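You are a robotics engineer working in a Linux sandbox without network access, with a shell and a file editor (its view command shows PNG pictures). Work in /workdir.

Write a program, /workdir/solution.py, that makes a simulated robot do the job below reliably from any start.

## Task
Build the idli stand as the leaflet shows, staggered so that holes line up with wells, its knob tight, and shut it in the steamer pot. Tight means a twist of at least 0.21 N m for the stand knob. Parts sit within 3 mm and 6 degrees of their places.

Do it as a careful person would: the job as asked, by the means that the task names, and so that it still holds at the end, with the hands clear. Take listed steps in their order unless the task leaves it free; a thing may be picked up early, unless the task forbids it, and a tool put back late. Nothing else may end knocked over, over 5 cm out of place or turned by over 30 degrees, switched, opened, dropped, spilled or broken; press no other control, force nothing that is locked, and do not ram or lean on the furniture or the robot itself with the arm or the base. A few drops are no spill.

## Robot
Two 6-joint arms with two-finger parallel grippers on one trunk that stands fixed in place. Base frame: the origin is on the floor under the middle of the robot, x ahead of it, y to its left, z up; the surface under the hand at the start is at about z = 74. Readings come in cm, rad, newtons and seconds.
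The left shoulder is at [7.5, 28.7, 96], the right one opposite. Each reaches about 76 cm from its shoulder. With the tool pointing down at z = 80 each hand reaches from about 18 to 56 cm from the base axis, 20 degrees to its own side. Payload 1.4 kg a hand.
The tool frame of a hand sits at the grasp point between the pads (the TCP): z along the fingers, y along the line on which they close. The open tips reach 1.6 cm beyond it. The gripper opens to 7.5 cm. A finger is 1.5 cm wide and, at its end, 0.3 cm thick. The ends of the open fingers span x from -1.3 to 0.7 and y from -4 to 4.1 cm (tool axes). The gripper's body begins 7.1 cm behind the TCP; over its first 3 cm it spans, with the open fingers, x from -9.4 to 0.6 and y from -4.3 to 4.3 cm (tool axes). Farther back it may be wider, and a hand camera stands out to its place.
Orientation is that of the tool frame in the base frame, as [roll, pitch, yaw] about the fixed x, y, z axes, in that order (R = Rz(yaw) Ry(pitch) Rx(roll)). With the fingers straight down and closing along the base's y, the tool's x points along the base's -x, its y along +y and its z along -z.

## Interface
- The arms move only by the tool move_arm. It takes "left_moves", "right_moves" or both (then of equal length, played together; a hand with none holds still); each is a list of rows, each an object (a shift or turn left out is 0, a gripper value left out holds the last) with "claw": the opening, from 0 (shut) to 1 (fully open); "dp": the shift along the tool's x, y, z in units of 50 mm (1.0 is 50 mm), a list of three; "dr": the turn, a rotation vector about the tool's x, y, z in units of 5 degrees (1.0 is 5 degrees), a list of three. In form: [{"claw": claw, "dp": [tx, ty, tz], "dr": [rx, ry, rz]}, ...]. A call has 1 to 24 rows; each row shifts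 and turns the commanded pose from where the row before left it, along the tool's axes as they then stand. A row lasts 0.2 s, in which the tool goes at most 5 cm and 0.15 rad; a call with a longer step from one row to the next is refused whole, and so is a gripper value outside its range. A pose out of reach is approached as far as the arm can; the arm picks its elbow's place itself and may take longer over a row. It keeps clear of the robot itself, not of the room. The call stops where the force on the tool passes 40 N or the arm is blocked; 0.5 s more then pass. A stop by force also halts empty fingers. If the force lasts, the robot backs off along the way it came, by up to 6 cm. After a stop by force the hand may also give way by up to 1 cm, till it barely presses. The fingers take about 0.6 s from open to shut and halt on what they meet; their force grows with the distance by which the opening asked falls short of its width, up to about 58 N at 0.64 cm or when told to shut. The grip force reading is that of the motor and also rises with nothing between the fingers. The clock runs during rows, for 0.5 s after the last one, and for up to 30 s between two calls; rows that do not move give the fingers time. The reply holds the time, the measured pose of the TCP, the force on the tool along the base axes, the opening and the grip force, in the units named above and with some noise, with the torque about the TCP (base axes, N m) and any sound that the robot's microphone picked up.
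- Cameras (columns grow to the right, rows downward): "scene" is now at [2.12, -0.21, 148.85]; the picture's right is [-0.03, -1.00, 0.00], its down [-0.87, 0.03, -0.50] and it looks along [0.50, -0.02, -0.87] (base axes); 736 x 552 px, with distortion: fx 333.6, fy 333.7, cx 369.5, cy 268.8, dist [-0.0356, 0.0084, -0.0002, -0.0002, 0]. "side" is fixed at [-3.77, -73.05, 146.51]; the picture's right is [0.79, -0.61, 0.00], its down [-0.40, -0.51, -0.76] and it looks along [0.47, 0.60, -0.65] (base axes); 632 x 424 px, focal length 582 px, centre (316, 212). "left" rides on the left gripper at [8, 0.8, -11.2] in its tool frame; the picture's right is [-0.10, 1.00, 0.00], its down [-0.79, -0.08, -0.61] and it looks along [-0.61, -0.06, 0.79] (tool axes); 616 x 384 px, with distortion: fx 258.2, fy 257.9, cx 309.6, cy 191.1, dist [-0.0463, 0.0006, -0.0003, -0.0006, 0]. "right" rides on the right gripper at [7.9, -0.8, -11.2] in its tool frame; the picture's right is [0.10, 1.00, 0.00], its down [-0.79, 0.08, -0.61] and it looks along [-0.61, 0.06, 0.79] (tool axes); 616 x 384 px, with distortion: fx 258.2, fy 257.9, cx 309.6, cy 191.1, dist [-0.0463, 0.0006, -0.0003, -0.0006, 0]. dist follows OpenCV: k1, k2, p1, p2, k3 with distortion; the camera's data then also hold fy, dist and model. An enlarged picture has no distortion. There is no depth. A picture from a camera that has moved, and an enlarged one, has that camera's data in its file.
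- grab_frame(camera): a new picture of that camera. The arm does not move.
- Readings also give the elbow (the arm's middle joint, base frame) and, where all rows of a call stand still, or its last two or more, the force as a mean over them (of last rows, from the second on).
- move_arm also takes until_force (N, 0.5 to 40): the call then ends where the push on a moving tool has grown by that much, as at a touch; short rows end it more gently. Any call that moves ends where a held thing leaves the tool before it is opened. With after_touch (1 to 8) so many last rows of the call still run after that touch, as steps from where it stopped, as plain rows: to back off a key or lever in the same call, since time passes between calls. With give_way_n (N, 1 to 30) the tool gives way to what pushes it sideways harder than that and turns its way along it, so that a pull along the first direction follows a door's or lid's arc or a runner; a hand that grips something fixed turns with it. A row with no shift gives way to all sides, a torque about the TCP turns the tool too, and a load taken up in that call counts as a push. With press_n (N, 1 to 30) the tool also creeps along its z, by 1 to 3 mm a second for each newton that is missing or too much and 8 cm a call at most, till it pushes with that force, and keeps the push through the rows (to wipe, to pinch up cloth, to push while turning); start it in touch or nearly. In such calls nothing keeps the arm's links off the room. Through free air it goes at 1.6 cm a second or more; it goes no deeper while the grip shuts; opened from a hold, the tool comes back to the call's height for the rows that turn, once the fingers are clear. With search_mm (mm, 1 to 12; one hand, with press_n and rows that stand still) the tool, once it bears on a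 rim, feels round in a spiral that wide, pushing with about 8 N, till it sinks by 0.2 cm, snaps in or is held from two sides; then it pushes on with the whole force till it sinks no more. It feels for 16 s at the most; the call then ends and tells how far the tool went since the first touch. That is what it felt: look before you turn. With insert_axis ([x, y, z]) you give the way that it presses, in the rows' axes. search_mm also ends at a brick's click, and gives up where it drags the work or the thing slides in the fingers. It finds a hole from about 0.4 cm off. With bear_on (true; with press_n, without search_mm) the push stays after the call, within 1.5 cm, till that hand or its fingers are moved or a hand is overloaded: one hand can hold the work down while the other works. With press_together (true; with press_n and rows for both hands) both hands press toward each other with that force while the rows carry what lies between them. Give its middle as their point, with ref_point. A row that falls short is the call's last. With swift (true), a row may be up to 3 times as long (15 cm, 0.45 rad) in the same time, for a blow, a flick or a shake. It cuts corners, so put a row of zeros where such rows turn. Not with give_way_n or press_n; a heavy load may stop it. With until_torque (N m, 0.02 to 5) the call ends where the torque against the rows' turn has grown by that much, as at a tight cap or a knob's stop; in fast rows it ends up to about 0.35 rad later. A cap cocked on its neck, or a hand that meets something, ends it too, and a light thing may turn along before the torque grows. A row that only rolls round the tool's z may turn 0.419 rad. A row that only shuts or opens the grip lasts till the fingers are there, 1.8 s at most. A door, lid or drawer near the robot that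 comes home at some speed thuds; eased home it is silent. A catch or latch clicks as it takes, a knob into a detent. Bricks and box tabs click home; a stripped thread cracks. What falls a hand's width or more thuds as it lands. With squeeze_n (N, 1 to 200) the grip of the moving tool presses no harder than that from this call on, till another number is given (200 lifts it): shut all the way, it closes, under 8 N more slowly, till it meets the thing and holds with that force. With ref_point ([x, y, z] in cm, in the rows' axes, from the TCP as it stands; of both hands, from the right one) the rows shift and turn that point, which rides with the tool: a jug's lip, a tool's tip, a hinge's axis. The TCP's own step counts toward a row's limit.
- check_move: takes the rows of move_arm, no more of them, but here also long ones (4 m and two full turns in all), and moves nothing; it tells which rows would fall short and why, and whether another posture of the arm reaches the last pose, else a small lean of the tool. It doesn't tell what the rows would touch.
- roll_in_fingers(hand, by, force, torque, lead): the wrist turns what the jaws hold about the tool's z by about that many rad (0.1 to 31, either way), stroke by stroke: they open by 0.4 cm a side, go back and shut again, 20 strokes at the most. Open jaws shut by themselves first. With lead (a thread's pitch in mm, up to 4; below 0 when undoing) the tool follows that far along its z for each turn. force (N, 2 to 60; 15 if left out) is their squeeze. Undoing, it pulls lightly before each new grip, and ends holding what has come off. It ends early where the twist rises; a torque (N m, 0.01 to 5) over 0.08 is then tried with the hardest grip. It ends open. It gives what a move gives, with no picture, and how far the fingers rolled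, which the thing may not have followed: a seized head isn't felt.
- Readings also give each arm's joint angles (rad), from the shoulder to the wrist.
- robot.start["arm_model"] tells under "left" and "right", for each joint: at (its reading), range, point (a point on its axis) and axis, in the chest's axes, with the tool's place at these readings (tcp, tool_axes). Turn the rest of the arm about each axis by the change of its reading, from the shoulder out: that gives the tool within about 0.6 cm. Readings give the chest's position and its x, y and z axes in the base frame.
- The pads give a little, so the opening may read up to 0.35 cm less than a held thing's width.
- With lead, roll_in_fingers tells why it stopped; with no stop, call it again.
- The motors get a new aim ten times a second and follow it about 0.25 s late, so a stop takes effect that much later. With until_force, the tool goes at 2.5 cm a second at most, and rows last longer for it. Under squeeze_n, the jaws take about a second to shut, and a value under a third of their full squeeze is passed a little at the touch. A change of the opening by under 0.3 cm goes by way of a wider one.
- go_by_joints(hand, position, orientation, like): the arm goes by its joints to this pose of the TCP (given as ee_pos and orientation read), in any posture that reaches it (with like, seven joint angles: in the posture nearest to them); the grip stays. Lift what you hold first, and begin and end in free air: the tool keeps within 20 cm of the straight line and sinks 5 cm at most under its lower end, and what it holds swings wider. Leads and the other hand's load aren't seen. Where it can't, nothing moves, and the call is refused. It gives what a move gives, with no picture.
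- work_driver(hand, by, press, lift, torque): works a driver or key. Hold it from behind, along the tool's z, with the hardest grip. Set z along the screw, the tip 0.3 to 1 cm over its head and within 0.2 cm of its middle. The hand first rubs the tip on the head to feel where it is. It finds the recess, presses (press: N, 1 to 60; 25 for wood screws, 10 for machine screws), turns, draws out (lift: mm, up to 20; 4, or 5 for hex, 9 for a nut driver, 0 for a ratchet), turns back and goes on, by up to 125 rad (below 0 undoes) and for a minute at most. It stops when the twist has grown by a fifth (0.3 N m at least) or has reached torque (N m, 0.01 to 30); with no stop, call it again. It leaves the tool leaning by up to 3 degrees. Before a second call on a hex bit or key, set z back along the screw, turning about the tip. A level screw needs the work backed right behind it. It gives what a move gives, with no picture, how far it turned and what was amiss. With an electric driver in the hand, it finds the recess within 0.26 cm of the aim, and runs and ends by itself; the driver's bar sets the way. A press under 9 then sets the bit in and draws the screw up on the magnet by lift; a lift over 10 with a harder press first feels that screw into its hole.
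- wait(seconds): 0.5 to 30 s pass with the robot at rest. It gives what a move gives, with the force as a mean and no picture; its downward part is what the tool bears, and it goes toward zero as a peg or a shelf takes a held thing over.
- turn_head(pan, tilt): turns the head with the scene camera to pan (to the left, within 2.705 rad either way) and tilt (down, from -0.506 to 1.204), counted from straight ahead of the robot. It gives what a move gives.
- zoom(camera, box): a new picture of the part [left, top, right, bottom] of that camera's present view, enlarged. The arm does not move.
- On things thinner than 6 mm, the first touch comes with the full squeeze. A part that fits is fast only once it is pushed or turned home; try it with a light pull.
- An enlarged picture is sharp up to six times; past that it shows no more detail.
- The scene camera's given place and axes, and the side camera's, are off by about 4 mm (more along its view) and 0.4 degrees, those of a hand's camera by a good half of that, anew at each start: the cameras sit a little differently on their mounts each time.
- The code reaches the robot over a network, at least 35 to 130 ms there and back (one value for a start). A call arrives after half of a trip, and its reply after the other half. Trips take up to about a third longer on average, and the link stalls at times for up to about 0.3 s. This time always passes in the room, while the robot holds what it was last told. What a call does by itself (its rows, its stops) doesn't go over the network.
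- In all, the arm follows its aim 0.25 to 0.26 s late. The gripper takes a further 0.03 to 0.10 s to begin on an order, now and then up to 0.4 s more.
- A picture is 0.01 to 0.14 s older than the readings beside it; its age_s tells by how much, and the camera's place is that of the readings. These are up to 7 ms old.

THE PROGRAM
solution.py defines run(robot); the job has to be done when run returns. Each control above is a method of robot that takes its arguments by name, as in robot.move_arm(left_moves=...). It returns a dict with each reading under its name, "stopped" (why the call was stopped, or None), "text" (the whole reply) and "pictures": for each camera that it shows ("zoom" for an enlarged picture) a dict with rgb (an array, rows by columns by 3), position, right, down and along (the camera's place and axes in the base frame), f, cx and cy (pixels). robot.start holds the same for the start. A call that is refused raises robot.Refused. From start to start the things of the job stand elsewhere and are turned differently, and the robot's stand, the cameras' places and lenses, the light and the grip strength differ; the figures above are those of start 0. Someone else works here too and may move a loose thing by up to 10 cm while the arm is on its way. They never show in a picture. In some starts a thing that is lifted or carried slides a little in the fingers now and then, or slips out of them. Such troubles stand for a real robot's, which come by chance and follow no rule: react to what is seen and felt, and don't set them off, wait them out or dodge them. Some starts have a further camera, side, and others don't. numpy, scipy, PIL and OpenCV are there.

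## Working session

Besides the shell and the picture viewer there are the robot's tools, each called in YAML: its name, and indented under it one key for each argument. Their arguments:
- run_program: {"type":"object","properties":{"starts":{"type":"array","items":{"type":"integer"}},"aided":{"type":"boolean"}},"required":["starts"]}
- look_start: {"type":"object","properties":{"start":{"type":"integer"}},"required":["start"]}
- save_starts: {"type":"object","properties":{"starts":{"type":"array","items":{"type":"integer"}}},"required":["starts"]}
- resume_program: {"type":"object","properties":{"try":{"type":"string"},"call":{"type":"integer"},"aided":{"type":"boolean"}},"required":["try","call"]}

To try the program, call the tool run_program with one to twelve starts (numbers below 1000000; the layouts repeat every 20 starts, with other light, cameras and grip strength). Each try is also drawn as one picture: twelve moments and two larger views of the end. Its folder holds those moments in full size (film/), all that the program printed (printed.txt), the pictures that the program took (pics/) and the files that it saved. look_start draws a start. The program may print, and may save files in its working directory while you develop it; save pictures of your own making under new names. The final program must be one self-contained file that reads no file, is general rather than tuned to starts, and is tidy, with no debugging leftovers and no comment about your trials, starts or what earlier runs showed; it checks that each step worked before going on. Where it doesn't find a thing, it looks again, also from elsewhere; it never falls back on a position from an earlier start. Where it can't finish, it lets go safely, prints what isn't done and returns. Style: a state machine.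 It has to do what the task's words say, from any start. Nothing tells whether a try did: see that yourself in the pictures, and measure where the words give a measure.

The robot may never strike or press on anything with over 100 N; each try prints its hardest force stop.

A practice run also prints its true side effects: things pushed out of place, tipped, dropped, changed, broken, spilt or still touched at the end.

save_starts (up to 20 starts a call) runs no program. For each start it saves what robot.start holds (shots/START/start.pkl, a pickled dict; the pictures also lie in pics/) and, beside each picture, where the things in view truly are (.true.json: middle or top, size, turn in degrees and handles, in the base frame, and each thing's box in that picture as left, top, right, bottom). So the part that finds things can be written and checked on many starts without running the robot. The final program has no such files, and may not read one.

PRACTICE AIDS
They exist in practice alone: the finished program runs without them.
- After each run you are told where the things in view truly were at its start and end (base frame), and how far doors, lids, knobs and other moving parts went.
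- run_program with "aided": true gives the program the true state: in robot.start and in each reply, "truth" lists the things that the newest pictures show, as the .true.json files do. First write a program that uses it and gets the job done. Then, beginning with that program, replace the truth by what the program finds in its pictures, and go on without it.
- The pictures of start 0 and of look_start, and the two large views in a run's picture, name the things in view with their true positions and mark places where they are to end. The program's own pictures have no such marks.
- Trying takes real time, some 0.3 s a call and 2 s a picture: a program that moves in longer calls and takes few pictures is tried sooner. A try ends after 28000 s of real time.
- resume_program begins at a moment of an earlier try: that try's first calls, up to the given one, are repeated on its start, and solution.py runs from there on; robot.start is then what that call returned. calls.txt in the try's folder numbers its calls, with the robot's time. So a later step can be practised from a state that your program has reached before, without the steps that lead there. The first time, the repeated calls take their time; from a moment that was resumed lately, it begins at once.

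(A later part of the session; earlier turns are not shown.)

run_program:
  starts: [41,43,44,45,46,47]
  aided: true

```text
start 41: the program ran to its end; ended at 931 s after 783 calls; force stops 0; side effects: none; picture: runs/019_start41/film.png
truly, at the start (base frame, cm): idli stand middle [45.0, -13.8, 82.1], turned -1.0 degrees; spacer sleeve middle [23.2, -13.9, 75.0], turned 116.0 degrees; idli plate middle [32.8, 24.0, 75.5], turned -93.0 degrees; spacer sleeve middle [36.5, -9.0, 75.0], turned -84.0 degrees; idli plate middle [31.8, 6.0, 75.5], turned -68.0 degrees; spacer sleeve middle [29.3, -15.1, 75.0], turned 170.0 degrees; idli plate middle [50.8, 23.1, 75.5], turned -133.0 degrees; spacer sleeve middle [27.2, -40.1, 75.0], turned -3.0 degrees; idli plate middle [49.9, 5.0, 75.5], turned -83.0 degrees; steamer pot middle [49.7, -37.0, 81.8], turned -45.0 degrees; steamer lid middle [33.2, -50.5, 77.8], turned -90.0 degrees; stand knob middle [21.2, -31.0, 75.6], turned -94.0 degrees; orange tray middle [29.7, -28.5, 74.5], turned -90.0 degrees; teal tray middle [41.3, 14.5, 74.5], turned -93.0 degrees; leaflet middle [72.3, -13.8, 87.3], turned -90.0 degrees
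truly, at the end (base frame, cm): idli stand middle [49.5, -36.9, 82.5], turned -63.0 degrees; spacer sleeve middle [49.5, -37.0, 86.9], turned -21.0 degrees; idli plate middle [49.5, -37.0, 88.0], turned 132.0 degrees; spacer sleeve middle [49.6, -37.0, 77.0], turned -149.0 degrees; idli plate middle [49.5, -36.9, 78.1], turned -163.0 degrees; spacer sleeve middle [49.6, -36.9, 80.3], turned 53.0 degrees; idli plate middle [49.5, -36.9, 84.7], turned 74.0 degrees; spacer sleeve middle [49.5, -37.0, 83.6], turned 12.0 degrees; idli plate middle [49.5, -36.9, 81.4], turned -105.0 degrees; steamer pot middle [49.6, -37.0, 81.8], turned -45.0 degrees; steamer lid middle [49.6, -36.9, 92.6], turned -47.0 degrees; stand knob middle [49.5, -36.9, 90.8], turned -120.0 degrees; orange tray middle [29.7, -28.5, 74.5], turned -90.0 degrees
Looking again: the knob doesn't get tight.
Looking again: the right arm was stopped: out of reach.
Looking again: the right arm was stopped: out of reach.
The stand is built, its knob is tight and it is shut in the pot.

start 43: the program ran to its end; ended at 1100 s after 1045 calls; force stops 0; side effects: idli knob is still touched; picture: runs/019_start43/film.png
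truly, at the start (base frame, cm): idli stand middle [47.3, 3.8, 82.1], turned 5.0 degrees; spacer sleeve middle [37.6, -10.6, 75.0], turned -61.0 degrees; idli plate middle [46.9, 40.0, 75.5], turned -91.0 degrees; spacer sleeve middle [36.1, -22.2, 75.0], turned 161.0 degrees; idli plate middle [46.6, 21.9, 75.5], turned -66.0 degrees; spacer sleeve middle [60.0, 2.3, 75.0], turned -139.0 degrees; idli plate middle [65.0, 39.6, 75.5], turned -131.0 degrees; spacer sleeve middle [43.8, -25.4, 75.0], turned 113.0 degrees; idli plate middle [64.7, 21.6, 75.5], turned -81.0 degrees; steamer pot middle [64.7, -22.0, 81.8], turned -45.0 degrees; steamer lid middle [47.6, -33.8, 78.4], turned -90.0 degrees; stand knob middle [37.2, 3.9, 75.6], turned 168.0 degrees; orange tray middle [44.7, -13.5, 74.5], turned -90.0 degrees; teal tray middle [55.8, 30.8, 74.5], turned -91.0 degrees
truly, at the end (base frame, cm): idli stand middle [60.5, 0.4, 82.1], turned 125.0 degrees; spacer sleeve middle [60.5, 0.3, 83.2], turned 66.0 degrees; idli plate middle [60.5, 0.3, 77.7], turned -18.0 degrees; spacer sleeve middle [60.5, 0.4, 86.5], turned -53.0 degrees; idli plate middle [60.5, 0.3, 81.0], turned 41.0 degrees; spacer sleeve middle [60.5, 0.4, 76.6], turned -10.0 degrees; idli plate middle [60.5, 0.4, 87.6], turned -80.0 degrees; spacer sleeve middle [60.4, 0.4, 79.9], turned -107.0 degrees; idli plate middle [60.5, 0.4, 84.3], turned -19.0 degrees; steamer pot middle [64.7, -22.0, 81.8], turned -45.0 degrees; steamer lid middle [46.5, -43.7, 77.8], turned -104.0 degrees; stand knob middle [60.5, 0.3, 90.4], turned -76.0 degrees; orange tray middle [44.7, -13.5, 74.5], turned -90.0 degrees; leaflet middle [86.6, 3.2, 87.3], turned -91.0 degrees; teal tray middle [55.8, 30.8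, 74.5], turned -91.0 degrees; paste cup middle [84.7, 31.5, 77.6], turned -90.0 degrees
Looking again: the knob is not where it was.
Looking again: the knob is not where it was.
Looking again: the knob is not where it was.
Looking again: the knob is not where it was.
Looking again: the spacer doesn't go onto the rod.
Looking again: the left arm was stopped: stopped in row 1 (left hand): the arm was blocked; the commanded pose is now the measured one.
Looking again: the left arm was stopped: stopped in row 1 (left hand): the arm was blocked; the commanded pose is now the measured one.
Looking again: the left arm was stopped: stopped in row 5 (left hand): the arm was blocked; the commanded pose is now the measured one.
Looking again: the fingers have not closed on the knob.
Looking again: the left arm was stopped: out of reach.
dev halt

start 44: the program ran to its end; ended at 824 s after 730 calls; force stops 1, the hardest at 40 N; side effects: none; picture: runs/019_start44/film.png
truly, at the start (base frame, cm): idli stand middle [44.1, -4.9, 82.1], turned -90.0 degrees; spacer sleeve middle [56.1, -3.8, 75.0], turned -36.0 degrees; idli plate middle [31.0, 31.9, 75.5], turned -90.0 degrees; spacer sleeve middle [33.6, -5.7, 75.0], turned 133.0 degrees; idli plate middle [31.0, 13.8, 75.5], turned -65.0 degrees; spacer sleeve middle [27.9, -31.4, 75.0], turned -114.0 degrees; idli plate middle [49.1, 31.9, 75.5], turned -130.0 degrees; idli plate middle [49.1, 13.8, 75.5], turned -80.0 degrees; steamer pot middle [49.7, -27.0, 81.8], turned -45.0 degrees; steamer lid middle [33.2, -40.5, 77.8], turned -90.0 degrees; stand knob middle [23.4, -8.9, 75.6], turned 53.0 degrees; orange tray middle [29.7, -18.5, 74.5], turned -90.0 degrees; teal tray middle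 [40.1, 22.9, 74.5], turned -90.0 degrees
truly, at the end (base frame, cm): idli stand middle [43.9, -11.0, 82.5], turned -179.0 degrees; spacer sleeve middle [44.0, -11.0, 77.0], turned -130.0 degrees; idli plate middle [43.9, -10.9, 88.0], turned 130.0 degrees; spacer sleeve middle [43.9, -11.0, 80.3], turned 38.0 degrees; idli plate middle [43.9, -10.9, 78.1], turned -167.0 degrees; spacer sleeve middle [43.9, -11.0, 86.9], turned -126.0 degrees; idli plate middle [43.9, -10.9, 84.7], turned 70.0 degrees; idli plate middle [43.9, -10.9, 81.4], turned 133.0 degrees; steamer pot middle [44.0, -10.9, 81.8], turned -5.0 degrees; steamer lid middle [44.0, -10.8, 92.6], turned 25.0 degrees; stand knob middle [43.9, -11.0, 90.8], turned -92.0 degrees; teal tray middle [40.1, 22.9, 74.5], turned -90.0 degrees
Looking again: the right arm was stopped: stopped in row 2 (right hand): the force on the tool passed its limit at 40 N (the readings are from after the stop); the commanded pose is now the measured one.
The stand is built, its knob is tight and it is shut in the pot.

start 45: the program ran to its end; ended at 1026 s after 1019 calls; force stops 0; side effects: none; picture: runs/019_start45/film.png
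truly, at the start (base frame, cm): idli stand middle [57.0, 2.0, 82.1], turned 177.0 degrees; spacer sleeve middle [26.0, -0.1, 75.0], turned -138.0 degrees; idli plate middle [35.6, 36.5, 75.5], turned -88.0 degrees; spacer sleeve middle [31.0, -3.5, 75.0], turned -76.0 degrees; idli plate middle [36.1, 18.5, 75.5], turned -63.0 degrees; spacer sleeve middle [37.1, 0.0, 75.0], turned -105.0 degrees; idli plate middle [53.7, 37.0, 75.5], turned -128.0 degrees; spacer sleeve middle [45.8, -5.5, 75.0], turned 112.0 degrees; idli plate middle [54.2, 18.9, 75.5], turned -78.0 degrees; steamer pot middle [54.7, -27.0, 81.8], turned -45.0 degrees; steamer lid middle [38.2, -40.5, 77.8], turned -90.0 degrees; stand knob middle [50.3, -7.7, 75.6], turned 82.0 degrees; orange tray middle [32.3, -17.6, 74.5], turned -90.0 degrees; teal tray middle [44.9, 27.7, 74.5], turned -88.0 degrees
truly, at the end (base frame, cm): idli stand middle [56.8, 2.0, 82.1], turned 177.0 degrees; spacer sleeve middle [56.8, 2.0, 76.6], turned -86.0 degrees; idli plate middle [35.6, 36.5, 75.5], turned -88.0 degrees; spacer sleeve middle [59.5, 0.9, 75.2], turned -116.0 degrees; idli plate middle [56.8, 2.0, 77.7], turned -101.0 degrees; spacer sleeve middle [56.8, 1.9, 83.2], turned -91.0 degrees; idli plate middle [56.9, 2.0, 81.0], turned -161.0 degrees; spacer sleeve middle [56.8, 2.0, 79.9], turned 122.0 degrees; idli plate middle [56.8, 2.1, 84.3], turned -101.0 degrees; steamer pot middle [54.7, -27.0, 81.8], turned -45.0 degrees; steamer lid middle [42.0, -49.6, 77.8], turned -101.0 degrees; stand knob middle [50.3, -7.7, 75.6], turned 82.0 degrees; teal tray middle [44.9, 27.7, 74.5], turned -88.0 degrees
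Looking again: the next part can't be found or reached.
Looking again: the next part can't be found or reached.
Looking again: the next part can't be found or reached.
Looking again: the next part can't be found or reached.
Looking again: the next part can't be found or reached.
Looking again: the next part can't be found or reached.
Looking again: the next part can't be found or reached.
Looking again: the next part can't be found or reached.
Looking again: the next part can't be found or reached.
Not done: stacking the spacers and plates, tightening the knob, setting the stand in the pot, shutting the pot.

start 46: the program ran to its end; ended at 883 s after 709 calls; force stops 0; side effects: none; picture: runs/019_start46/film.png
truly, at the start (base frame, cm): idli stand middle [51.6, -13.3, 82.1], turned -82.0 degrees; spacer sleeve middle [32.9, -33.4, 75.4], turned -35.0 degrees; idli plate middle [36.4, 25.0, 75.5], turned -94.0 degrees; spacer sleeve middle [35.7, -23.8, 75.4], turned -28.0 degrees; idli plate middle [35.3, 6.9, 75.5], turned -69.0 degrees; spacer sleeve middle [36.4, -6.0, 75.0], turned 48.0 degrees; idli plate middle [54.5, 23.9, 75.5], turned -134.0 degrees; spacer sleeve middle [61.4, -18.6, 75.0], turned 26.0 degrees; idli plate middle [53.3, 5.8, 75.5], turned -84.0 degrees; steamer pot middle [54.7, -37.0, 81.8], turned -45.0 degrees; steamer lid middle [38.2, -50.5, 77.8], turned -90.0 degrees; stand knob middle [32.8, -13.1, 75.6], turned -24.0 degrees; orange tray middle [33.7, -28.9, 74.5], turned -89.0 degrees; teal tray middle [44.9, 15.4, 74.5], turned -94.0 degrees
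truly, at the end (base frame, cm): idli stand middle [63.0, -7.4, 82.1], turned -32.0 degrees; spacer sleeve middle [63.1, -7.4, 86.5], turned 52.0 degrees; idli plate middle [63.1, -7.4, 84.3], turned -56.0 degrees; spacer sleeve middle [63.1, -7.4, 83.2], turned 24.0 degrees; idli plate middle [63.1, -7.5, 77.7], turned -53.0 degrees; spacer sleeve middle [63.1, -7.4, 79.9], turned 78.0 degrees; idli plate middle [63.1, -7.4, 87.6], turned -118.0 degrees; spacer sleeve middle [63.1, -7.4, 76.6], turned 91.0 degrees; idli plate middle [63.1, -7.4, 81.0], turned 5.0 degrees; steamer pot middle [54.7, -37.0, 81.8], turned -45.0 degrees; steamer lid middle [38.2, -50.5, 77.8], turned -90.0 degrees; stand knob middle [63.0, -7.4, 90.4], turned -22.0 degrees; orange tray middle [33.7, -28.9, 74.5], turned -89.0 degrees
Looking again: the right arm was stopped: stopped in row 1 (right hand): the arm was blocked; the commanded pose is now the measured one.
Looking again: the plate is not where it was.
Looking again: the plate is not where it was.
Looking again: the right arm was stopped: stopped in row 5 (right hand): the arm was blocked; the commanded pose is now the measured one.
Looking again: the right arm was stopped: stopped in row 5 (right hand): the arm was blocked; the commanded pose is now the measured one.
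Looking again: no hand can turn the knob.
Looking again: no hand can turn the knob.
Looking again: no hand can turn the knob.
Not done: tightening the knob, setting the stand in the pot, shutting the pot.

start 47: the program ran to its end; ended at 1024 s after 940 calls; force stops 0; side effects: idli stand on the floor; idli plate0 on the floor; idli plate1 on the floor; idli plate2 on the floor; idli plate3 on the floor; idli lid on the floor; picture: runs/019_start47/film.png
truly, at the start (base frame, cm): idli stand middle [52.8, -3.6, 82.1], turned 170.0 degrees; spacer sleeve middle [36.1, -29.8, 75.0], turned 49.0 degrees; idli plate middle [35.1, 35.3, 75.5], turned -89.0 degrees; spacer sleeve middle [34.7, -15.2, 75.4], turned 116.0 degrees; idli plate middle [35.5, 17.2, 75.5], turned -64.0 degrees; spacer sleeve middle [31.9, 0.8, 75.0], turned -73.0 degrees; idli plate middle [53.2, 35.6, 75.5], turned -129.0 degrees; spacer sleeve middle [28.8, -6.6, 75.0], turned 179.0 degrees; idli plate middle [53.6, 17.5, 75.5], turned -79.0 degrees; steamer pot middle [54.7, -27.0, 81.8], turned -45.0 degrees; steamer lid middle [38.2, -40.5, 77.8], turned -90.0 degrees; stand knob middle [38.7, -0.1, 75.6], turned -121.0 degrees; orange tray middle [34.7, -18.5, 74.5], turned -90.0 degrees; teal tray middle [44.4, 26.4, 74.5], turned -89.0 degrees
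truly, at the end (base frame, cm): idli stand middle [-33.8, -68.4, 7.3], turned -81.0 degrees; spacer sleeve middle [-38.2, -69.1, 7.4], turned -78.0 degrees; idli plate middle [-39.3, -69.3, 7.4], turned 98.0 degrees; spacer sleeve middle [-34.9, -68.6, 7.3], turned -82.0 degrees; idli plate middle [-29.5, -67.7, 7.4], turned 99.0 degrees; spacer sleeve middle [-28.3, -67.6, 7.2], turned 99.0 degrees; idli plate middle [-36.0, -68.8, 7.4], turned -84.0 degrees; spacer sleeve middle [-31.6, -68.1, 7.3], turned -82.0 degrees; idli plate middle [-32.7, -68.3, 7.4], turned 110.0 degrees; steamer pot middle [58.6, -44.2, 81.8], turned -17.0 degrees; steamer lid middle [7.2, -74.3, 3.8], turned -90.0 degrees; stand knob middle [-42.1, -69.8, 7.4], turned 99.0 degrees; orange tray middle [33.9, -21.6, 74.5], turned -100.0 degrees; teal tray middle [44.4, 26.4, 74.5], turned -89.0 degrees
Looking again: the fingers have not closed on the spacer.
Looking again: the stand is not where it was.
Looking again: the plate is not where it was.
Looking again: the plate is not where it was.
Looking again: the right arm was stopped: stopped in row 2 (right hand): the arm was blocked; the commanded pose is now the measured one.
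Looking again: something holds the right arm back.
Looking again: the next part can't be found or reached.
Looking again: the next part can't be found or reached.
Looking again: the next part can't be found or reached.
Looking again: the next part can't be found or reached.
Not done: stacking the spacers and plates, tightening the knob, setting the stand in the pot, shutting the pot.
```

```bash
cd /workdir; tail -qn1 runs/019_*/log.txt; grep -n "^== \|  ! " runs/019_start47/log.txt | grep -v "== look\|calibrate" | cut -c1-170 | tail -32
```

```text
END call 783 t 931 real 3415 cpu 53
END call 1045 t 1100 real 3926 cpu 69
END call 730 t 823 real 2918 cpu 51
END call 1019 t 1026 real 2909 cpu 127
END call 709 t 878 real 3249 cpu 51
END call 940 t 1024 real 3535 cpu 98
265:== thread call 331 t 359 real 1219 cpu 31
295:== pick call 361 t 386 real 1326 cpu 34
305:== thread call 370 t 401 real 1356 cpu 34
325:== pick call 395 t 424 real 1450 cpu 36
335:== thread call 402 t 438 real 1473 cpu 36
379:== recover call 430 t 463 real 1560 cpu 36 the stand is not where it was
385:== thread call 443 t 469 real 1609 cpu 38
405:== screw call 463 t 493 real 1696 cpu 39
436:== tighten call 492 t 542 real 1820 cpu 40
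449:== recover call 510 t 566 real 1911 cpu 40 the plate is not where it was
458:== screw call 521 t 575 real 1938 cpu 41
461:== recover call 524 t 583 real 1949 cpu 41 the plate is not where it was
467:== screw call 533 t 590 real 1973 cpu 42
512:== tighten call 574 t 660 real 2143 cpu 43
544:  ! 624 move_arm stopped in row 2 (right hand): the arm was blocked; the commanded pose is now the measured one ['stopped in row 2 (right hand): the arm was blocked; 
545:== recover call 624 t 724 real 2396 cpu 44 the right arm was stopped: stopped in row 2 (right hand): the arm was blocked; the commanded pose is now the measured one
546:  ! 625 move_arm stopped in row 5 (right hand): the arm was blocked; the commanded pose is now the measured one ['stopped in row 5 (right hand): the arm was blocked; 
549:  ! 627 move_arm None ['heard: thud']
553:== search call 637 t 735 real 2521 cpu 45
556:== search call 643 t 748 real 2635 cpu 47
562:== screw call 654 t 763 real 2769 cpu 49
563:  ! 655 move_arm None ['heard: thud']
564:== recover call 655 t 767 real 2820 cpu 49 something holds the right arm back
569:== search call 669 t 776 real 2851 cpu 50
582:== recover call 730 t 838 real 3009 cpu 61 the next part can't be found or reached
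586:== search call 739 t 838 real 3029 cpu 63
599:== recover call 801 t 901 real 3191 cpu 74 the next part can't be found or reached
603:== search call 810 t 901 real 3207 cpu 76
616:== recover call 870 t 963 real 3357 cpu 87 the next part can't be found or reached
620:== search call 879 t 963 real 3375 cpu 88
633:== recover call 940 t 1024 real 3535 cpu 98 the next part can't be found or reached
634:== give_up call 940 t 1024 real 3535 cpu 98
```

View /workdir/runs/019_start47/film.png

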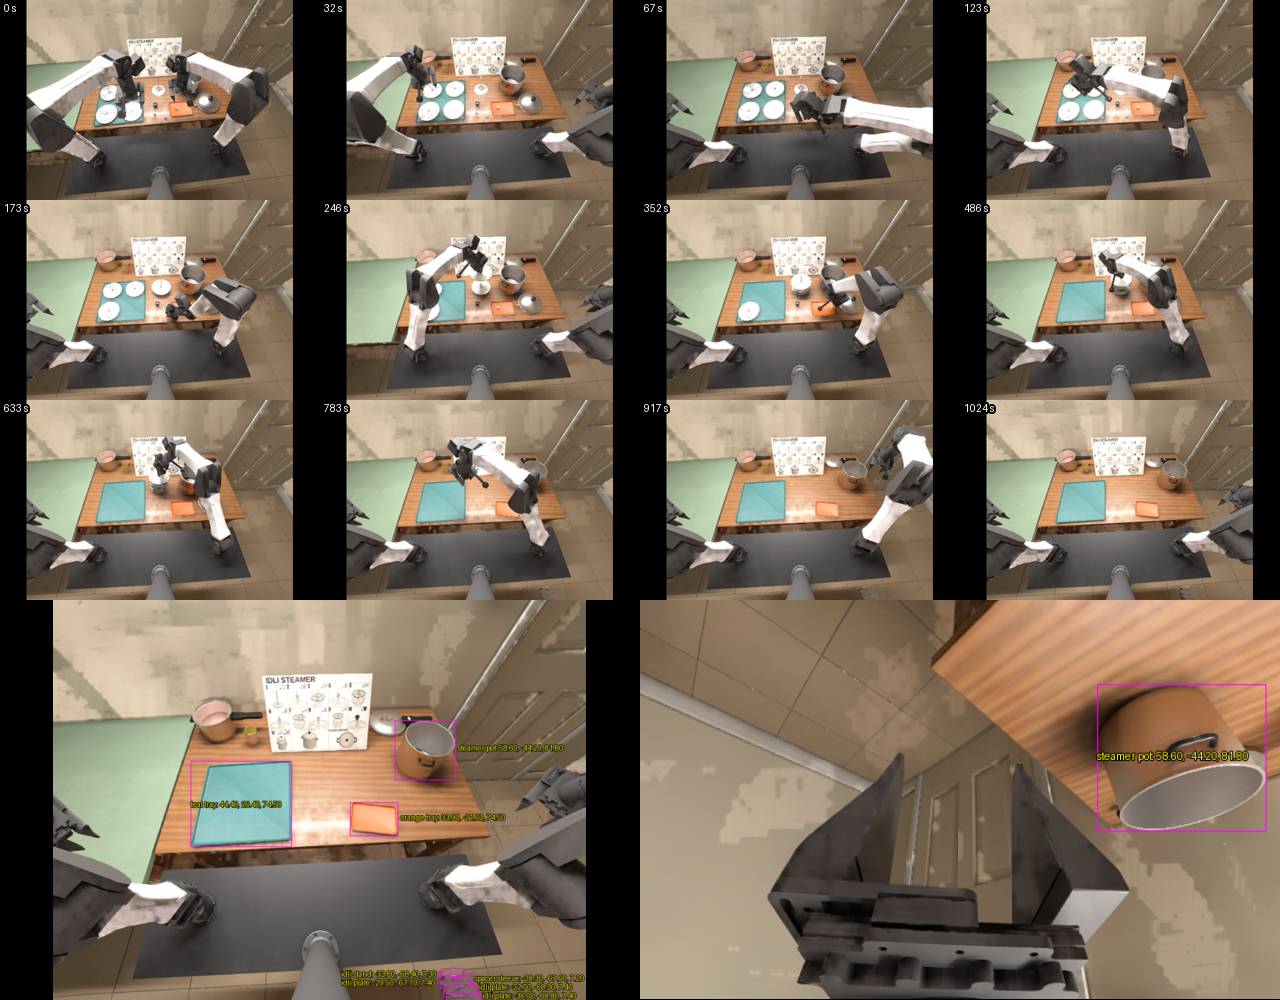

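```bash
cd /workdir; sed -n 385,566p runs/019_start47/log.txt | grep -v "state at\|^       \|fit PLATE\|settle" | cut -c1-165 | sed 's/  */ /g'
```

```text
== thread call 443 t 469 real 1609 cpu 38
 fit ROD_IN_HUB pic 447 moved [-0.09 -0.17 -0.43] lean 0.1 yaw 0 share 0.41
 fit KNOB.outline pic 447 moved [ 0.01 0.01 -0.01] lean 0.4 yaw -21 share 0.55
 fit KNOB.outline pic 447 moved [ 0.31 0.2 -0.18] lean 3.0 yaw -21 share 0.58
 track True [52.75 -3.61 92.54] yaw -21 lean 0.4 ERR [-0.15 -0.11 -0.46] tilt 1
 rod [52.78 -3.71 89.87] off [-0.1 -0.19 -0.43] [53.67 29.48 94.08 -0. 46.61]
 slide 448 [52.68 -3.68 92.75] lag [-0.1 -0.14 0.01 -0.07 0.46 0.12] F [-1.5 -1.5 0.7] T [-0.07 0.14 -0.04]
 slide 449 [52.62 -3.81 92.28] lag [-0.04 -0. -0.07 0.04 0.13 0.26] F [0.6 0.6 1.1] T [-0.09 0.05 -0.03]
 slide 450 [52.51 -3.84 91.81] lag [ 0.08 0.02 -0.01 0.13 0.1 -0.06] F [ 0.3 -0.2 1.1] T [-0.07 0.04 -0.03]
 slide 451 [52.68 -3.71 90.97] lag [-0.09 -0.11 -0.12 -0.04 0.52 -0.2 ] F [0.1 0.2 1.3] T [-0.02 0.05 0. ]
 slide 452 [52.79 -3.77 90.55] lag [-0.21 -0.05 -0.5 0.06 0.58 -0.07] F [0.7 0.6 4.5] T [-0.15 0.15 -0.08]
 turn -60 453 [52.95 -3.8 90.68] lag [-0.36 0.14 -0.62 0.22 0.96 -0.78] F [-8.1 -9. -1.2] T [-0.25 -0.07 0.1 ]
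 grip 454 opening 4.54 [52.91 -3.61 90.65] lag [-0.33 -0.04 -0.6 -0.24 1.04 -0.4 ] F [-1.2 -0.3 1.1] T [-0.12 -0.03 -0.01]
 slide 455 [52.73 -3.74 93.86] lag [-0.15 0.08 0.21 -0.16 0.02 -0.57] F [-4.5 -4.7 -1.7] T [-0.01 -0.07 0. ]
== look call 455 t 488 real 1670 cpu 38
 scene tiers 4 top_spacer False covered False plates 0 spacers 0 knob False
== screw call 463 t 493 real 1696 cpu 39
 sight plate [53.13 -3.82 87.21] off [-0.05 -0.3 -0.25] ERR [-0.07 -0.32 -0.29] yaw -0 tilt 0
 slide 467 [52.84 -4. 90.62] lag [ 0.15 0.1 -0.11 -0.1 -0.01 0.32] F [4.9 2.2 1.5] T [-0.05 0.06 0. ]
 turn 50 468 [52.98 -4.04 91.01] lag [ 0.13 0.06 -0.5 -0.49 0.7 0.22] F [-13.4 -4.2 -3.5] T [-0.04 -0.04 -0.09]
 sight plate [53.29 -3.8 87.14] off [ 0.16 0.02 -0.07] ERR [ 0.09 -0.3 -0.36] yaw 0 tilt 0
 grip 471 opening 2.82 [53.26 -3.91 90.5 ] lag [ 0.01 -0.05 -0.07 -0.1 -0.18 -0.23] F [-3.7 -0.7 -0.5] T [ 0.03 -0.12 -0.06]
 turn -100 472 [53.27 -3.52 90.52] lag [-0.13 -0.22 -0.08 0.12 0.42 -1.31] F [-6.5 -5.3 -0.1] T [-0.13 0.05 0.13]
 grip 473 opening 4.56 [53.07 -3.64 90. ] lag [ 0.07 -0.11 0.43 0.42 -0.39 -0.84] F [-4. -2.1 -2. ] T [-0.03 0. 0.06]
 turn 100 474 [53.42 -3.85 90.52] lag [-0.16 -0.11 -0.09 0.12 0.46 0.09] F [-9.4 -3.1 -3.3] T [ 0. -0.05 -0.08]
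 sight plate [53.39 -3.76 87.36] off [0.1 0.05 0.23] ERR [-0.11 -0.36 -0.14] yaw 2 tilt 0
 grip 478 opening 2.82 [53.49 -3.79 90.56] lag [-0.12 -0.13 0.11 -0.09 -0.18 -0.22] F [-12.8 -3.6 -0.4] T [-0.06 0.03 -0.02]
 turn -100 479 [53.43 -3.53 90.57] lag [-0.18 -0.17 0.09 -0.36 -0.15 -1.31] F [-10.5 -6.9 0. ] T [-0.21 -0.09 0.1 ]
 grip 480 opening 4.54 [53.22 -3.6 90.23] lag [ 0.02 -0.1 0.43 -0.09 -0.75 -0.8 ] F [ 0.6 -0.5 0.6] T [ 0.02 -0.03 0.06]
 turn 100 481 [53.39 -3.73 90.88] lag [-0.03 -0.18 -0.21 -0.31 0.3 0.06] F [7.5 1. 1.2] T [ 0. 0.1 -0.05]
 sight plate [53.63 -3.96 87.48] off [ 0.24 -0.21 0.11] ERR [-0.07 -0.56 -0.02] yaw 1 tilt 0
 grip 485 opening 2.87 [53.6 -4.26 90.32] lag [ 0. 0.14 0.46 0.24 -0.68 -0.16] F [5.6 2.3 1.2] T [-0.06 0.03 0.05]
 turn -100 486 [53.41 -3.26 90.38] lag [ 0.07 -0.64 0.39 -1.36 -0.5 -1.34] F [-5.7 -3.4 0.5] T [ 0.02 -0.03 0.12]
 grip 487 opening 4.52 [53.33 -3.19 90.33] lag [ 0.15 -0.71 0.45 -1.49 -0.56 -1.34] F [2.3 1.4 1.3] T [ 0. 0.03 -0.02]
 turn 100 488 [53.7 -4.3 90.76] lag [-0.1 0.18 0.01 0.21 0.25 0.4 ] F [-13.4 -4.7 -3.8] T [ 0.03 -0.08 -0.07]
 sight plate [54.18 -3.98 87.56] off [ 0.55 -0.02 0.09] ERR [ 0.08 -0.88 0.06] yaw -1 tilt 0
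 grip 492 opening 2.81 [54.1 -4.2 90.56] lag [ 0.05 0.06 0.31 0.04 -0.48 -0.13] F [-2.1 -1.5 -0.6] T [-0.03 -0.11 0. ]
== tighten call 492 t 542 real 1820 cpu 40
 grip 493 opening 2.80 [54.12 -4.22 90.56] lag [ 0.03 0.08 0.31 0.04 -0.48 -0.2 ] F [1.8 1.2 0.6] T [-0.06 -0.16 -0.03]
 turn -12 497 [54. -4.29 89.92] lag [ 0.12 0.16 0.94 0.72 -1.22 -0.9 ] F [-3.2 -1.8 19.2] T [ 0.03 -0.27 0.07]
 turn -12 498 [53.77 -4.18 89.91] lag [ 0.32 0.07 0.95 0.54 -1.11 -0.95] F [-3.4 -2.1 19.7] T [-0.1 -0.22 0.07]
 turn -12 499 [53.71 -3.95 89.88] lag [ 0.36 -0.14 0.98 0.2 -1.1 -1.36] F [-5. -1.7 19.4] T [-0.28 -0.21 0.05]
 turn -12 500 [53.59 -3.76 89.89] lag [ 0.45 -0.3 0.97 0.17 -1. -1.76] F [-5. -0.8 20.1] T [-0.29 -0.21 0.09]
 turn -12 501 [53.51 -3.54 89.91] lag [ 0.52 -0.5 0.95 0.06 -0.84 -2.31] F [-5. -1. 19.1] T [-0.41 -0.15 0.04]
 turn -12 502 [53.57 -3.22 89.9 ] lag [ 0.45 -0.78 0.96 0.08 -0.83 -2.7 ] F [-9.5 -2.2 18.2] T [-0.29 -0.33 0.04]
 turn -12 503 [53.61 -2.94 89.94] lag [ 0.41 -1.02 0.92 -0.11 -0.91 -3.04] F [-7.9 -1.3 17.5] T [-0.51 -0.3 0.02]
 turn -12 504 [53.61 -2.68 89.93] lag [ 0.42 -1.25 0.93 -0.26 -0.84 -3.14] F [-10.1 -2.2 16.1] T [-0.46 -0.3 0.12]
 grip 508 opening 4.49 [54.05 -3.53 90.68] lag [-0.02 -0.4 0.18 -0.54 0.36 -0.64] F [2.1 2.7 1.4] T [ 0.03 -0.05 0.03]
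 turn 96 509 [54.23 -4.01 90.93] lag [-0.08 -0.13 -0.07 -0.17 0.36 -0.05] F [-11.6 -2.6 -3.1] T [-0.05 -0.08 -0.05]
== recover call 510 t 566 real 1911 cpu 40 the plate is not where it was
 grip 511 opening 6.03 [54.3 -4.02 91.01] lag [-0.15 -0.12 -0.15 -0.12 0.31 0.03] F [-1.9 -1.8 -0.9] T [ 0. -0.01 -0.06]
== look call 511 t 567 real 1913 cpu 40
 slide 512 [54.41 -4.13 93.35] lag [-0.26 -0.01 0.41 0.34 0.02 0.05] F [9. 3.1 2.7] T [-0.07 0.05 -0.02]
 scene tiers 4 top_spacer False covered False plates 0 spacers 0 knob False
== screw call 521 t 575 real 1938 cpu 41
== recover call 524 t 583 real 1949 cpu 41 the plate is not where it was
 grip 525 opening 5.98 [54.75 -2.75 93.91] lag [-0.07 -0.01 -0.15 -0.11 0.38 0.03] F [0.8 0.7 1.8] T [-0.04 0.04 -0.01]
== look call 525 t 585 real 1951 cpu 41
 scene tiers 4 top_spacer False covered False plates 0 spacers 0 knob False
== screw call 533 t 590 real 1973 cpu 42
 sight plate [54.59 -2.84 87.17] off [-0.16 -0.12 -0.29] ERR [-0.11 -0.14 -0.33] yaw 0 tilt 0
 slide 537 [54.4 -2.81 90.75] lag [ 0.13 -0.07 -0.28 -0. 0.18 -0.21] F [2.9 1.3 0.4] T [-0.03 0.05 0.02]
 turn 50 538 [54.66 -2.73 90.94] lag [-0.08 -0.18 -0.47 -0.15 0.83 0.04] F [-8.7 -2.5 -3.5] T [ 0. -0.03 -0.05]
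 sight plate [54.86 -2.99 87.15] off [ 0.28 -0.15 -0.02] ERR [ 0.16 -0.29 -0.35] yaw -0 tilt 0
 grip 541 opening 2.84 [54.85 -3.1 90.5 ] lag [-0. 0.04 -0.04 -0.2 -0.32 -0.15] F [-1.7 0. 0.2] T [-0.04 -0.05 -0.1 ]
 turn -100 542 [54.97 -2.7 90.5 ] lag [-0.17 -0.27 -0.05 -0.13 0.32 -1.39] F [-6.9 -5.8 -0.4] T [-0.11 -0.05 0.12]
 grip 543 opening 4.54 [54.88 -2.75 90.48] lag [-0.08 -0.22 -0.02 -0.13 0.09 -1.21] F [-2.1 -0.7 1.5] T [-0.02 -0.06 0.05]
 turn 100 544 [55.02 -3.2 90.58] lag [-0.17 0.14 -0.13 0.28 0.12 0.21] F [-15.1 -2.3 -3.6] T [-0.05 -0.08 -0.07]
 sight plate [55.24 -2.74 87.13] off [ 0.38 0.25 -0.02] ERR [ 0.14 -0.24 -0.37] yaw -0 tilt 0
 grip 548 opening 2.84 [55.17 -2.89 89.82] lag [ 0.06 0.08 0.61 0.19 -0.85 -0.31] F [4.1 2. 1.2] T [-0.08 -0.05 0.02]
 turn -100 549 [54.85 -2.33 89.84] lag [ 0.33 -0.39 0.59 -0.47 -1.06 -0.86] F [-11.1 -9.7 -0.7] T [ 0.13 -0.18 0.1 ]
 grip 550 opening 4.54 [54.84 -2.55 89.58] lag [ 0.34 -0.17 0.85 -0.17 -1.65 -0.48] F [2.8 1.8 0.6] T [0.03 0.02 0.02]
 turn 100 551 [55.15 -2.68 90.4 ] lag [ 0.08 -0.13 0.03 -0.33 -0.36 -0.03] F [-11.3 -3.2 -4.3] T [-0.04 -0.04 -0.09]
 sight plate [55.29 -2.67 87.12] off [ 0.05 0.07 -0.01] ERR [ 0.09 -0.27 -0.38] yaw -1 tilt 0
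 grip 553 opening 2.85 [55.2 -2.69 90.18] lag [ 0.08 -0.05 0.24 -0.34 -0.44 0.01] F [-1.6 -0.3 0. ] T [ 0.03 0.13 -0.02]
 turn -100 554 [55.11 -2.43 90.19] lag [ 0.12 -0.22 0.24 -0.29 -0.76 -0.66] F [-9.3 -7.2 0.2] T [ 0.02 -0.17 0.12]
 grip 555 opening 4.52 [54.98 -2.5 89.69] lag [ 0.24 -0.15 0.73 -0.08 -1.2 -0.56] F [0. 1.4 0.4] T [-0.01 0.03 0.03]
 turn 100 556 [55.1 -2.53 90.37] lag [ 0.18 -0.21 0.05 -0.31 -0.19 0.35] F [-8. -2.6 -2.8] T [-0.02 -0.03 -0.1 ]
 sight plate [55.33 -2.54 87.13] off [0.04 0.13 0.01] ERR [ 0.13 -0.24 -0.37] yaw -0 tilt 0
 grip 560 opening 2.82 [55.32 -2.5 90.34] lag [ 0. -0.11 0.09 -0.01 -0.26 -0.4 ] F [4. 2. 2.6] T [-0.03 -0.1 0.01]
 turn -100 561 [55.23 -2.31 90.31] lag [ 0.04 -0.21 0.12 0.09 -0. -1.43] F [-9. -7.6 0.6] T [-0.11 -0.01 0.13]
 grip 562 opening 4.53 [55.18 -2.4 90.09] lag [ 0.08 -0.12 0.34 0.32 -0.5 -1.12] F [-0.7 -0.5 1. ] T [-0.03 0.02 0.01]
 turn 100 563 [55.49 -2.59 90.41] lag [-0.17 -0.02 0.02 0.07 0.28 -0.06] F [4.7 1. 0.7] T [ 0.03 0.02 -0.03]
 sight plate [55.45 -2.4 87.12] off [ 0.12 0.14 -0.01] ERR [ 0.15 -0.2 -0.38] yaw -0 tilt 0
 grip 567 opening 2.86 [55.34 -2.53 90.35] lag [ 0.1 0.06 0.07 0.25 -0.83 -0.24] F [4.6 2.3 2.8] T [-0.18 -0.04 -0.08]
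 turn -100 568 [55.26 -1.85 90.37] lag [ 0.12 -0.53 0.05 -0.52 -0.02 -1.23] F [2.7 2.2 1.2] T [-0.15 0.11 0.11]
 grip 569 opening 4.55 [55.12 -1.98 90.26] lag [ 0.27 -0.39 0.16 -0.46 -0.45 -0.94] F [-1.5 -1.7 -0.6] T [ 0.01 -0.04 0. ]
 turn 100 570 [55.25 -2.29 90.34] lag [ 0.18 -0.18 0.08 0.29 -0.5 0.18] F [-10.9 -2.8 -2.8] T [-0.03 -0.04 -0.11]
 sight plate [55.73 -2.17 87.3 ] off [0.28 0.23 0.18] ERR [ 0.13 -0.47 -0.2 ] yaw -0 tilt 0
 grip 574 opening 2.84 [55.6 -2.01 90.19] lag [ 0.12 -0.23 0.41 0.15 -0.73 -0.5 ] F [9.7 3.1 0.4] T [0.13 0. 0.05]
== tighten call 574 t 660 real 2143 cpu 43
 grip 575 opening 2.82 [55.63 -2.16 90.15] lag [ 0.1 -0.08 0.45 0.05 -0.62 -0.24] F [-3.9 -0.7 -0.8] T [0.01 0.03 0.02]
 turn -12 579 [55.6 -2.31 89.42] lag [ 0.11 0.07 1.18 0.08 -0.92 -0.4 ] F [-1.8 -2.1 20.6] T [-0.06 -0.05 0.09]
 turn -12 580 [55.59 -2.18 89.43] lag [ 0.11 -0.05 1.18 0.18 -1.14 -0.63] F [-6.2 -2.8 19.5] T [-0.08 -0.2 0.05]
 turn -12 581 [55.49 -2.09 89.45] lag [ 0.2 -0.13 1.15 0.06 -0.81 -1.05] F [-1.8 -1.6 19.8] T [-0.12 -0.01 0.12]
 turn -12 582 [55.49 -1.97 89.46] lag [ 0.19 -0.24 1.15 0.11 -0.85 -1.28] F [-3.8 -1.3 21. ] T [-0.17 -0.06 0.04]
 turn -12 583 [55.46 -1.87 89.44] lag [ 0.21 -0.33 1.16 0.18 -0.63 -1.36] F [-9.3 -4.8 17.9] T [-0.04 -0.12 0.06]
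 turn -12 584 [55.43 -1.7 89.44] lag [ 0.24 -0.49 1.16 0.1 -0.61 -1.66] F [-11.9 -5.9 17.4] T [-0.04 -0.14 0.05]
 turn -12 585 [55.45 -1.54 89.49] lag [ 0.22 -0.63 1.11 0.05 -0.53 -2.09] F [-5.7 -1.4 19.4] T [-0.1 -0.24 -0.02]
 turn -12 586 [55.5 -1.46 89.51] lag [ 0.17 -0.69 1.09 0.11 -0.82 -1.84] F [-8.8 -3.8 17.3] T [-0.1 -0.35 0.01]
 grip 590 opening 4.53 [55.88 -2.02 90.21] lag [-0.21 -0.13 0.4 -0.15 0.03 -0.66] F [1. 2. 0.9] T [-0.01 -0.02 0. ]
 turn 96 591 [55.89 -2.15 90.68] lag [-0.17 -0.09 -0.07 -0.07 0.48 -0.05] F [-1. 0.6 -0.8] T [-0.05 -0.08 -0.09]
 sight plate [56.04 -1.86 87.29] off [ 0.3 0.32 -0.01] ERR [ 0.14 -0.36 -0.21] yaw -0 tilt 0
 grip 595 opening 2.85 [55.91 -1.87 90.31] lag [ 0.11 -0.05 0.28 0.11 -0.9 0.02] F [-4.4 -2. -0.8] T [ 0.11 -0.16 0.02]
 grip 596 opening 2.84 [55.95 -1.89 90.32] lag [ 0.08 -0.03 0.27 0.12 -0.92 -0.22] F [-6. -0.9 -0.1] T [ 0.13 -0.19 0. ]
 turn -12 601 [55.69 -2.04 89.06] lag [ 0.33 0.12 1.52 0.83 -1.93 0.26] F [-5. -2.9 25.5] T [-0.16 -0.05 0.07]
 turn -12 602 [55.58 -2.04 88.79] lag [ 0.42 0.13 1.8 0.6 -2.01 -0.29] F [-5.4 -2.7 25.7] T [-0.13 0.02 0.08]
 turn -12 603 [55.47 -1.9 88.66] lag [ 0.52 -0. 1.93 0.56 -1.93 -0.37] F [-5.9 -3.8 25.1] T [-0.07 -0.06 0.05]
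 turn -12 604 [55.53 -1.78 88.69] lag [ 0.45 -0.11 1.9 0.5 -1.82 -0.59] F [-8. -3.6 23.9] T [-0.04 -0.07 0.03]
 turn -12 605 [55.56 -1.69 88.8 ] lag [ 0.41 -0.19 1.78 0.45 -1.46 -0.82] F [-9.7 -4.8 25.5] T [ 0. -0.08 0.03]
 turn -12 606 [55.59 -1.47 88.86] lag [ 0.38 -0.39 1.73 0.45 -1.47 -0.97] F [-10.9 -5.1 23.8] T [-0.01 -0.2 0.01]
 turn -12 607 [55.55 -1.32 88.86] lag [ 0.42 -0.53 1.73 0.52 -1.41 -1.44] F [-8.3 -3.4 23.6] T [-0.06 -0.23 -0.01]
 turn -12 608 [55.66 -1.17 89.24] lag [ 0.31 -0.67 1.35 0.35 -1.25 -1.35] F [-9.5 -4.4 23. ] T [-0.06 -0.39 -0.05]
 grip 613 opening 4.52 [55.99 -1.53 89.92] lag [-0.02 -0.3 0.67 0.19 -0.76 0.07] F [3.1 2.9 1. ] T [-0.04 0.03 0. ]
 turn 96 614 [55.93 -1.78 90.46] lag [ 0.09 -0.14 0.13 0.29 -0.49 0.25] F [-15.7 -3.7 -4.1] T [-0.04 -0.05 -0.09]
 sight plate [56.43 -1.61 87.29] off [0.4 0.25 0.01] ERR [ 0.13 -0.31 -0.21] yaw 0 tilt 0
 grip 618 opening 2.84 [56.43 -1.67 89.97] lag [-0.01 -0. 0.63 0.24 -0.58 -0.45] F [-5.1 0.3 -0.2] T [ 0.01 -0.13 -0.01]
 grip 619 opening 2.81 [56.43 -1.67 89.97] lag [-0.01 -0. 0.63 0.24 -0.58 -0.39] F [-0.7 0.1 0.2] T [ 0.01 -0.11 0.03]
 ! 624 move_arm stopped in row 2 (right hand): the arm was blocked; the commanded pose is now the measured one ['stopped in row 2 (right hand): the arm was blocked;
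== recover call 624 t 724 real 2396 cpu 44 the right arm was stopped: stopped in row 2 (right hand): the arm was blocked; the commanded pose is now the measured one
 ! 625 move_arm stopped in row 5 (right hand): the arm was blocked; the commanded pose is now the measured one ['stopped in row 5 (right hand): the arm was blocked;
== look call 625 t 726 real 2407 cpu 44
 slide 626 [56.34 -2. 88.9 ] lag [-0.02 0.43 4.86 5.75 -2.04 1.12] F [-2.1 2.7 20.8] T [-0.21 -0.19 -0.04]
 ! 627 move_arm None ['heard: thud']
 scene tiers 0 top_spacer False covered False plates 0 spacers 0 knob False
== search call 637 t 735 real 2521 cpu 45
 scene tiers 0 top_spacer False covered False plates 0 spacers 0 knob True
== search call 643 t 748 real 2635 cpu 47
 scene tiers 0 top_spacer False covered False plates 0 spacers 0 knob True
 scene tiers 4 top_spacer False covered False plates 0 spacers 0 knob True
== screw call 654 t 763 real 2769 cpu 49
 ! 655 move_arm None ['heard: thud']
== recover call 655 t 767 real 2820 cpu 49 something holds the right arm back
 grip 660 opening 6.04 [ 47.16 -14.15 93.48] lag [ 0.2 0.03 0.28 0.28 -0.43 0.08] F [-3.3 -0.6 -1.6] T [-0.01 -0.01 0.02]
== look call 660 t 772 real 2829 cpu 49
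```

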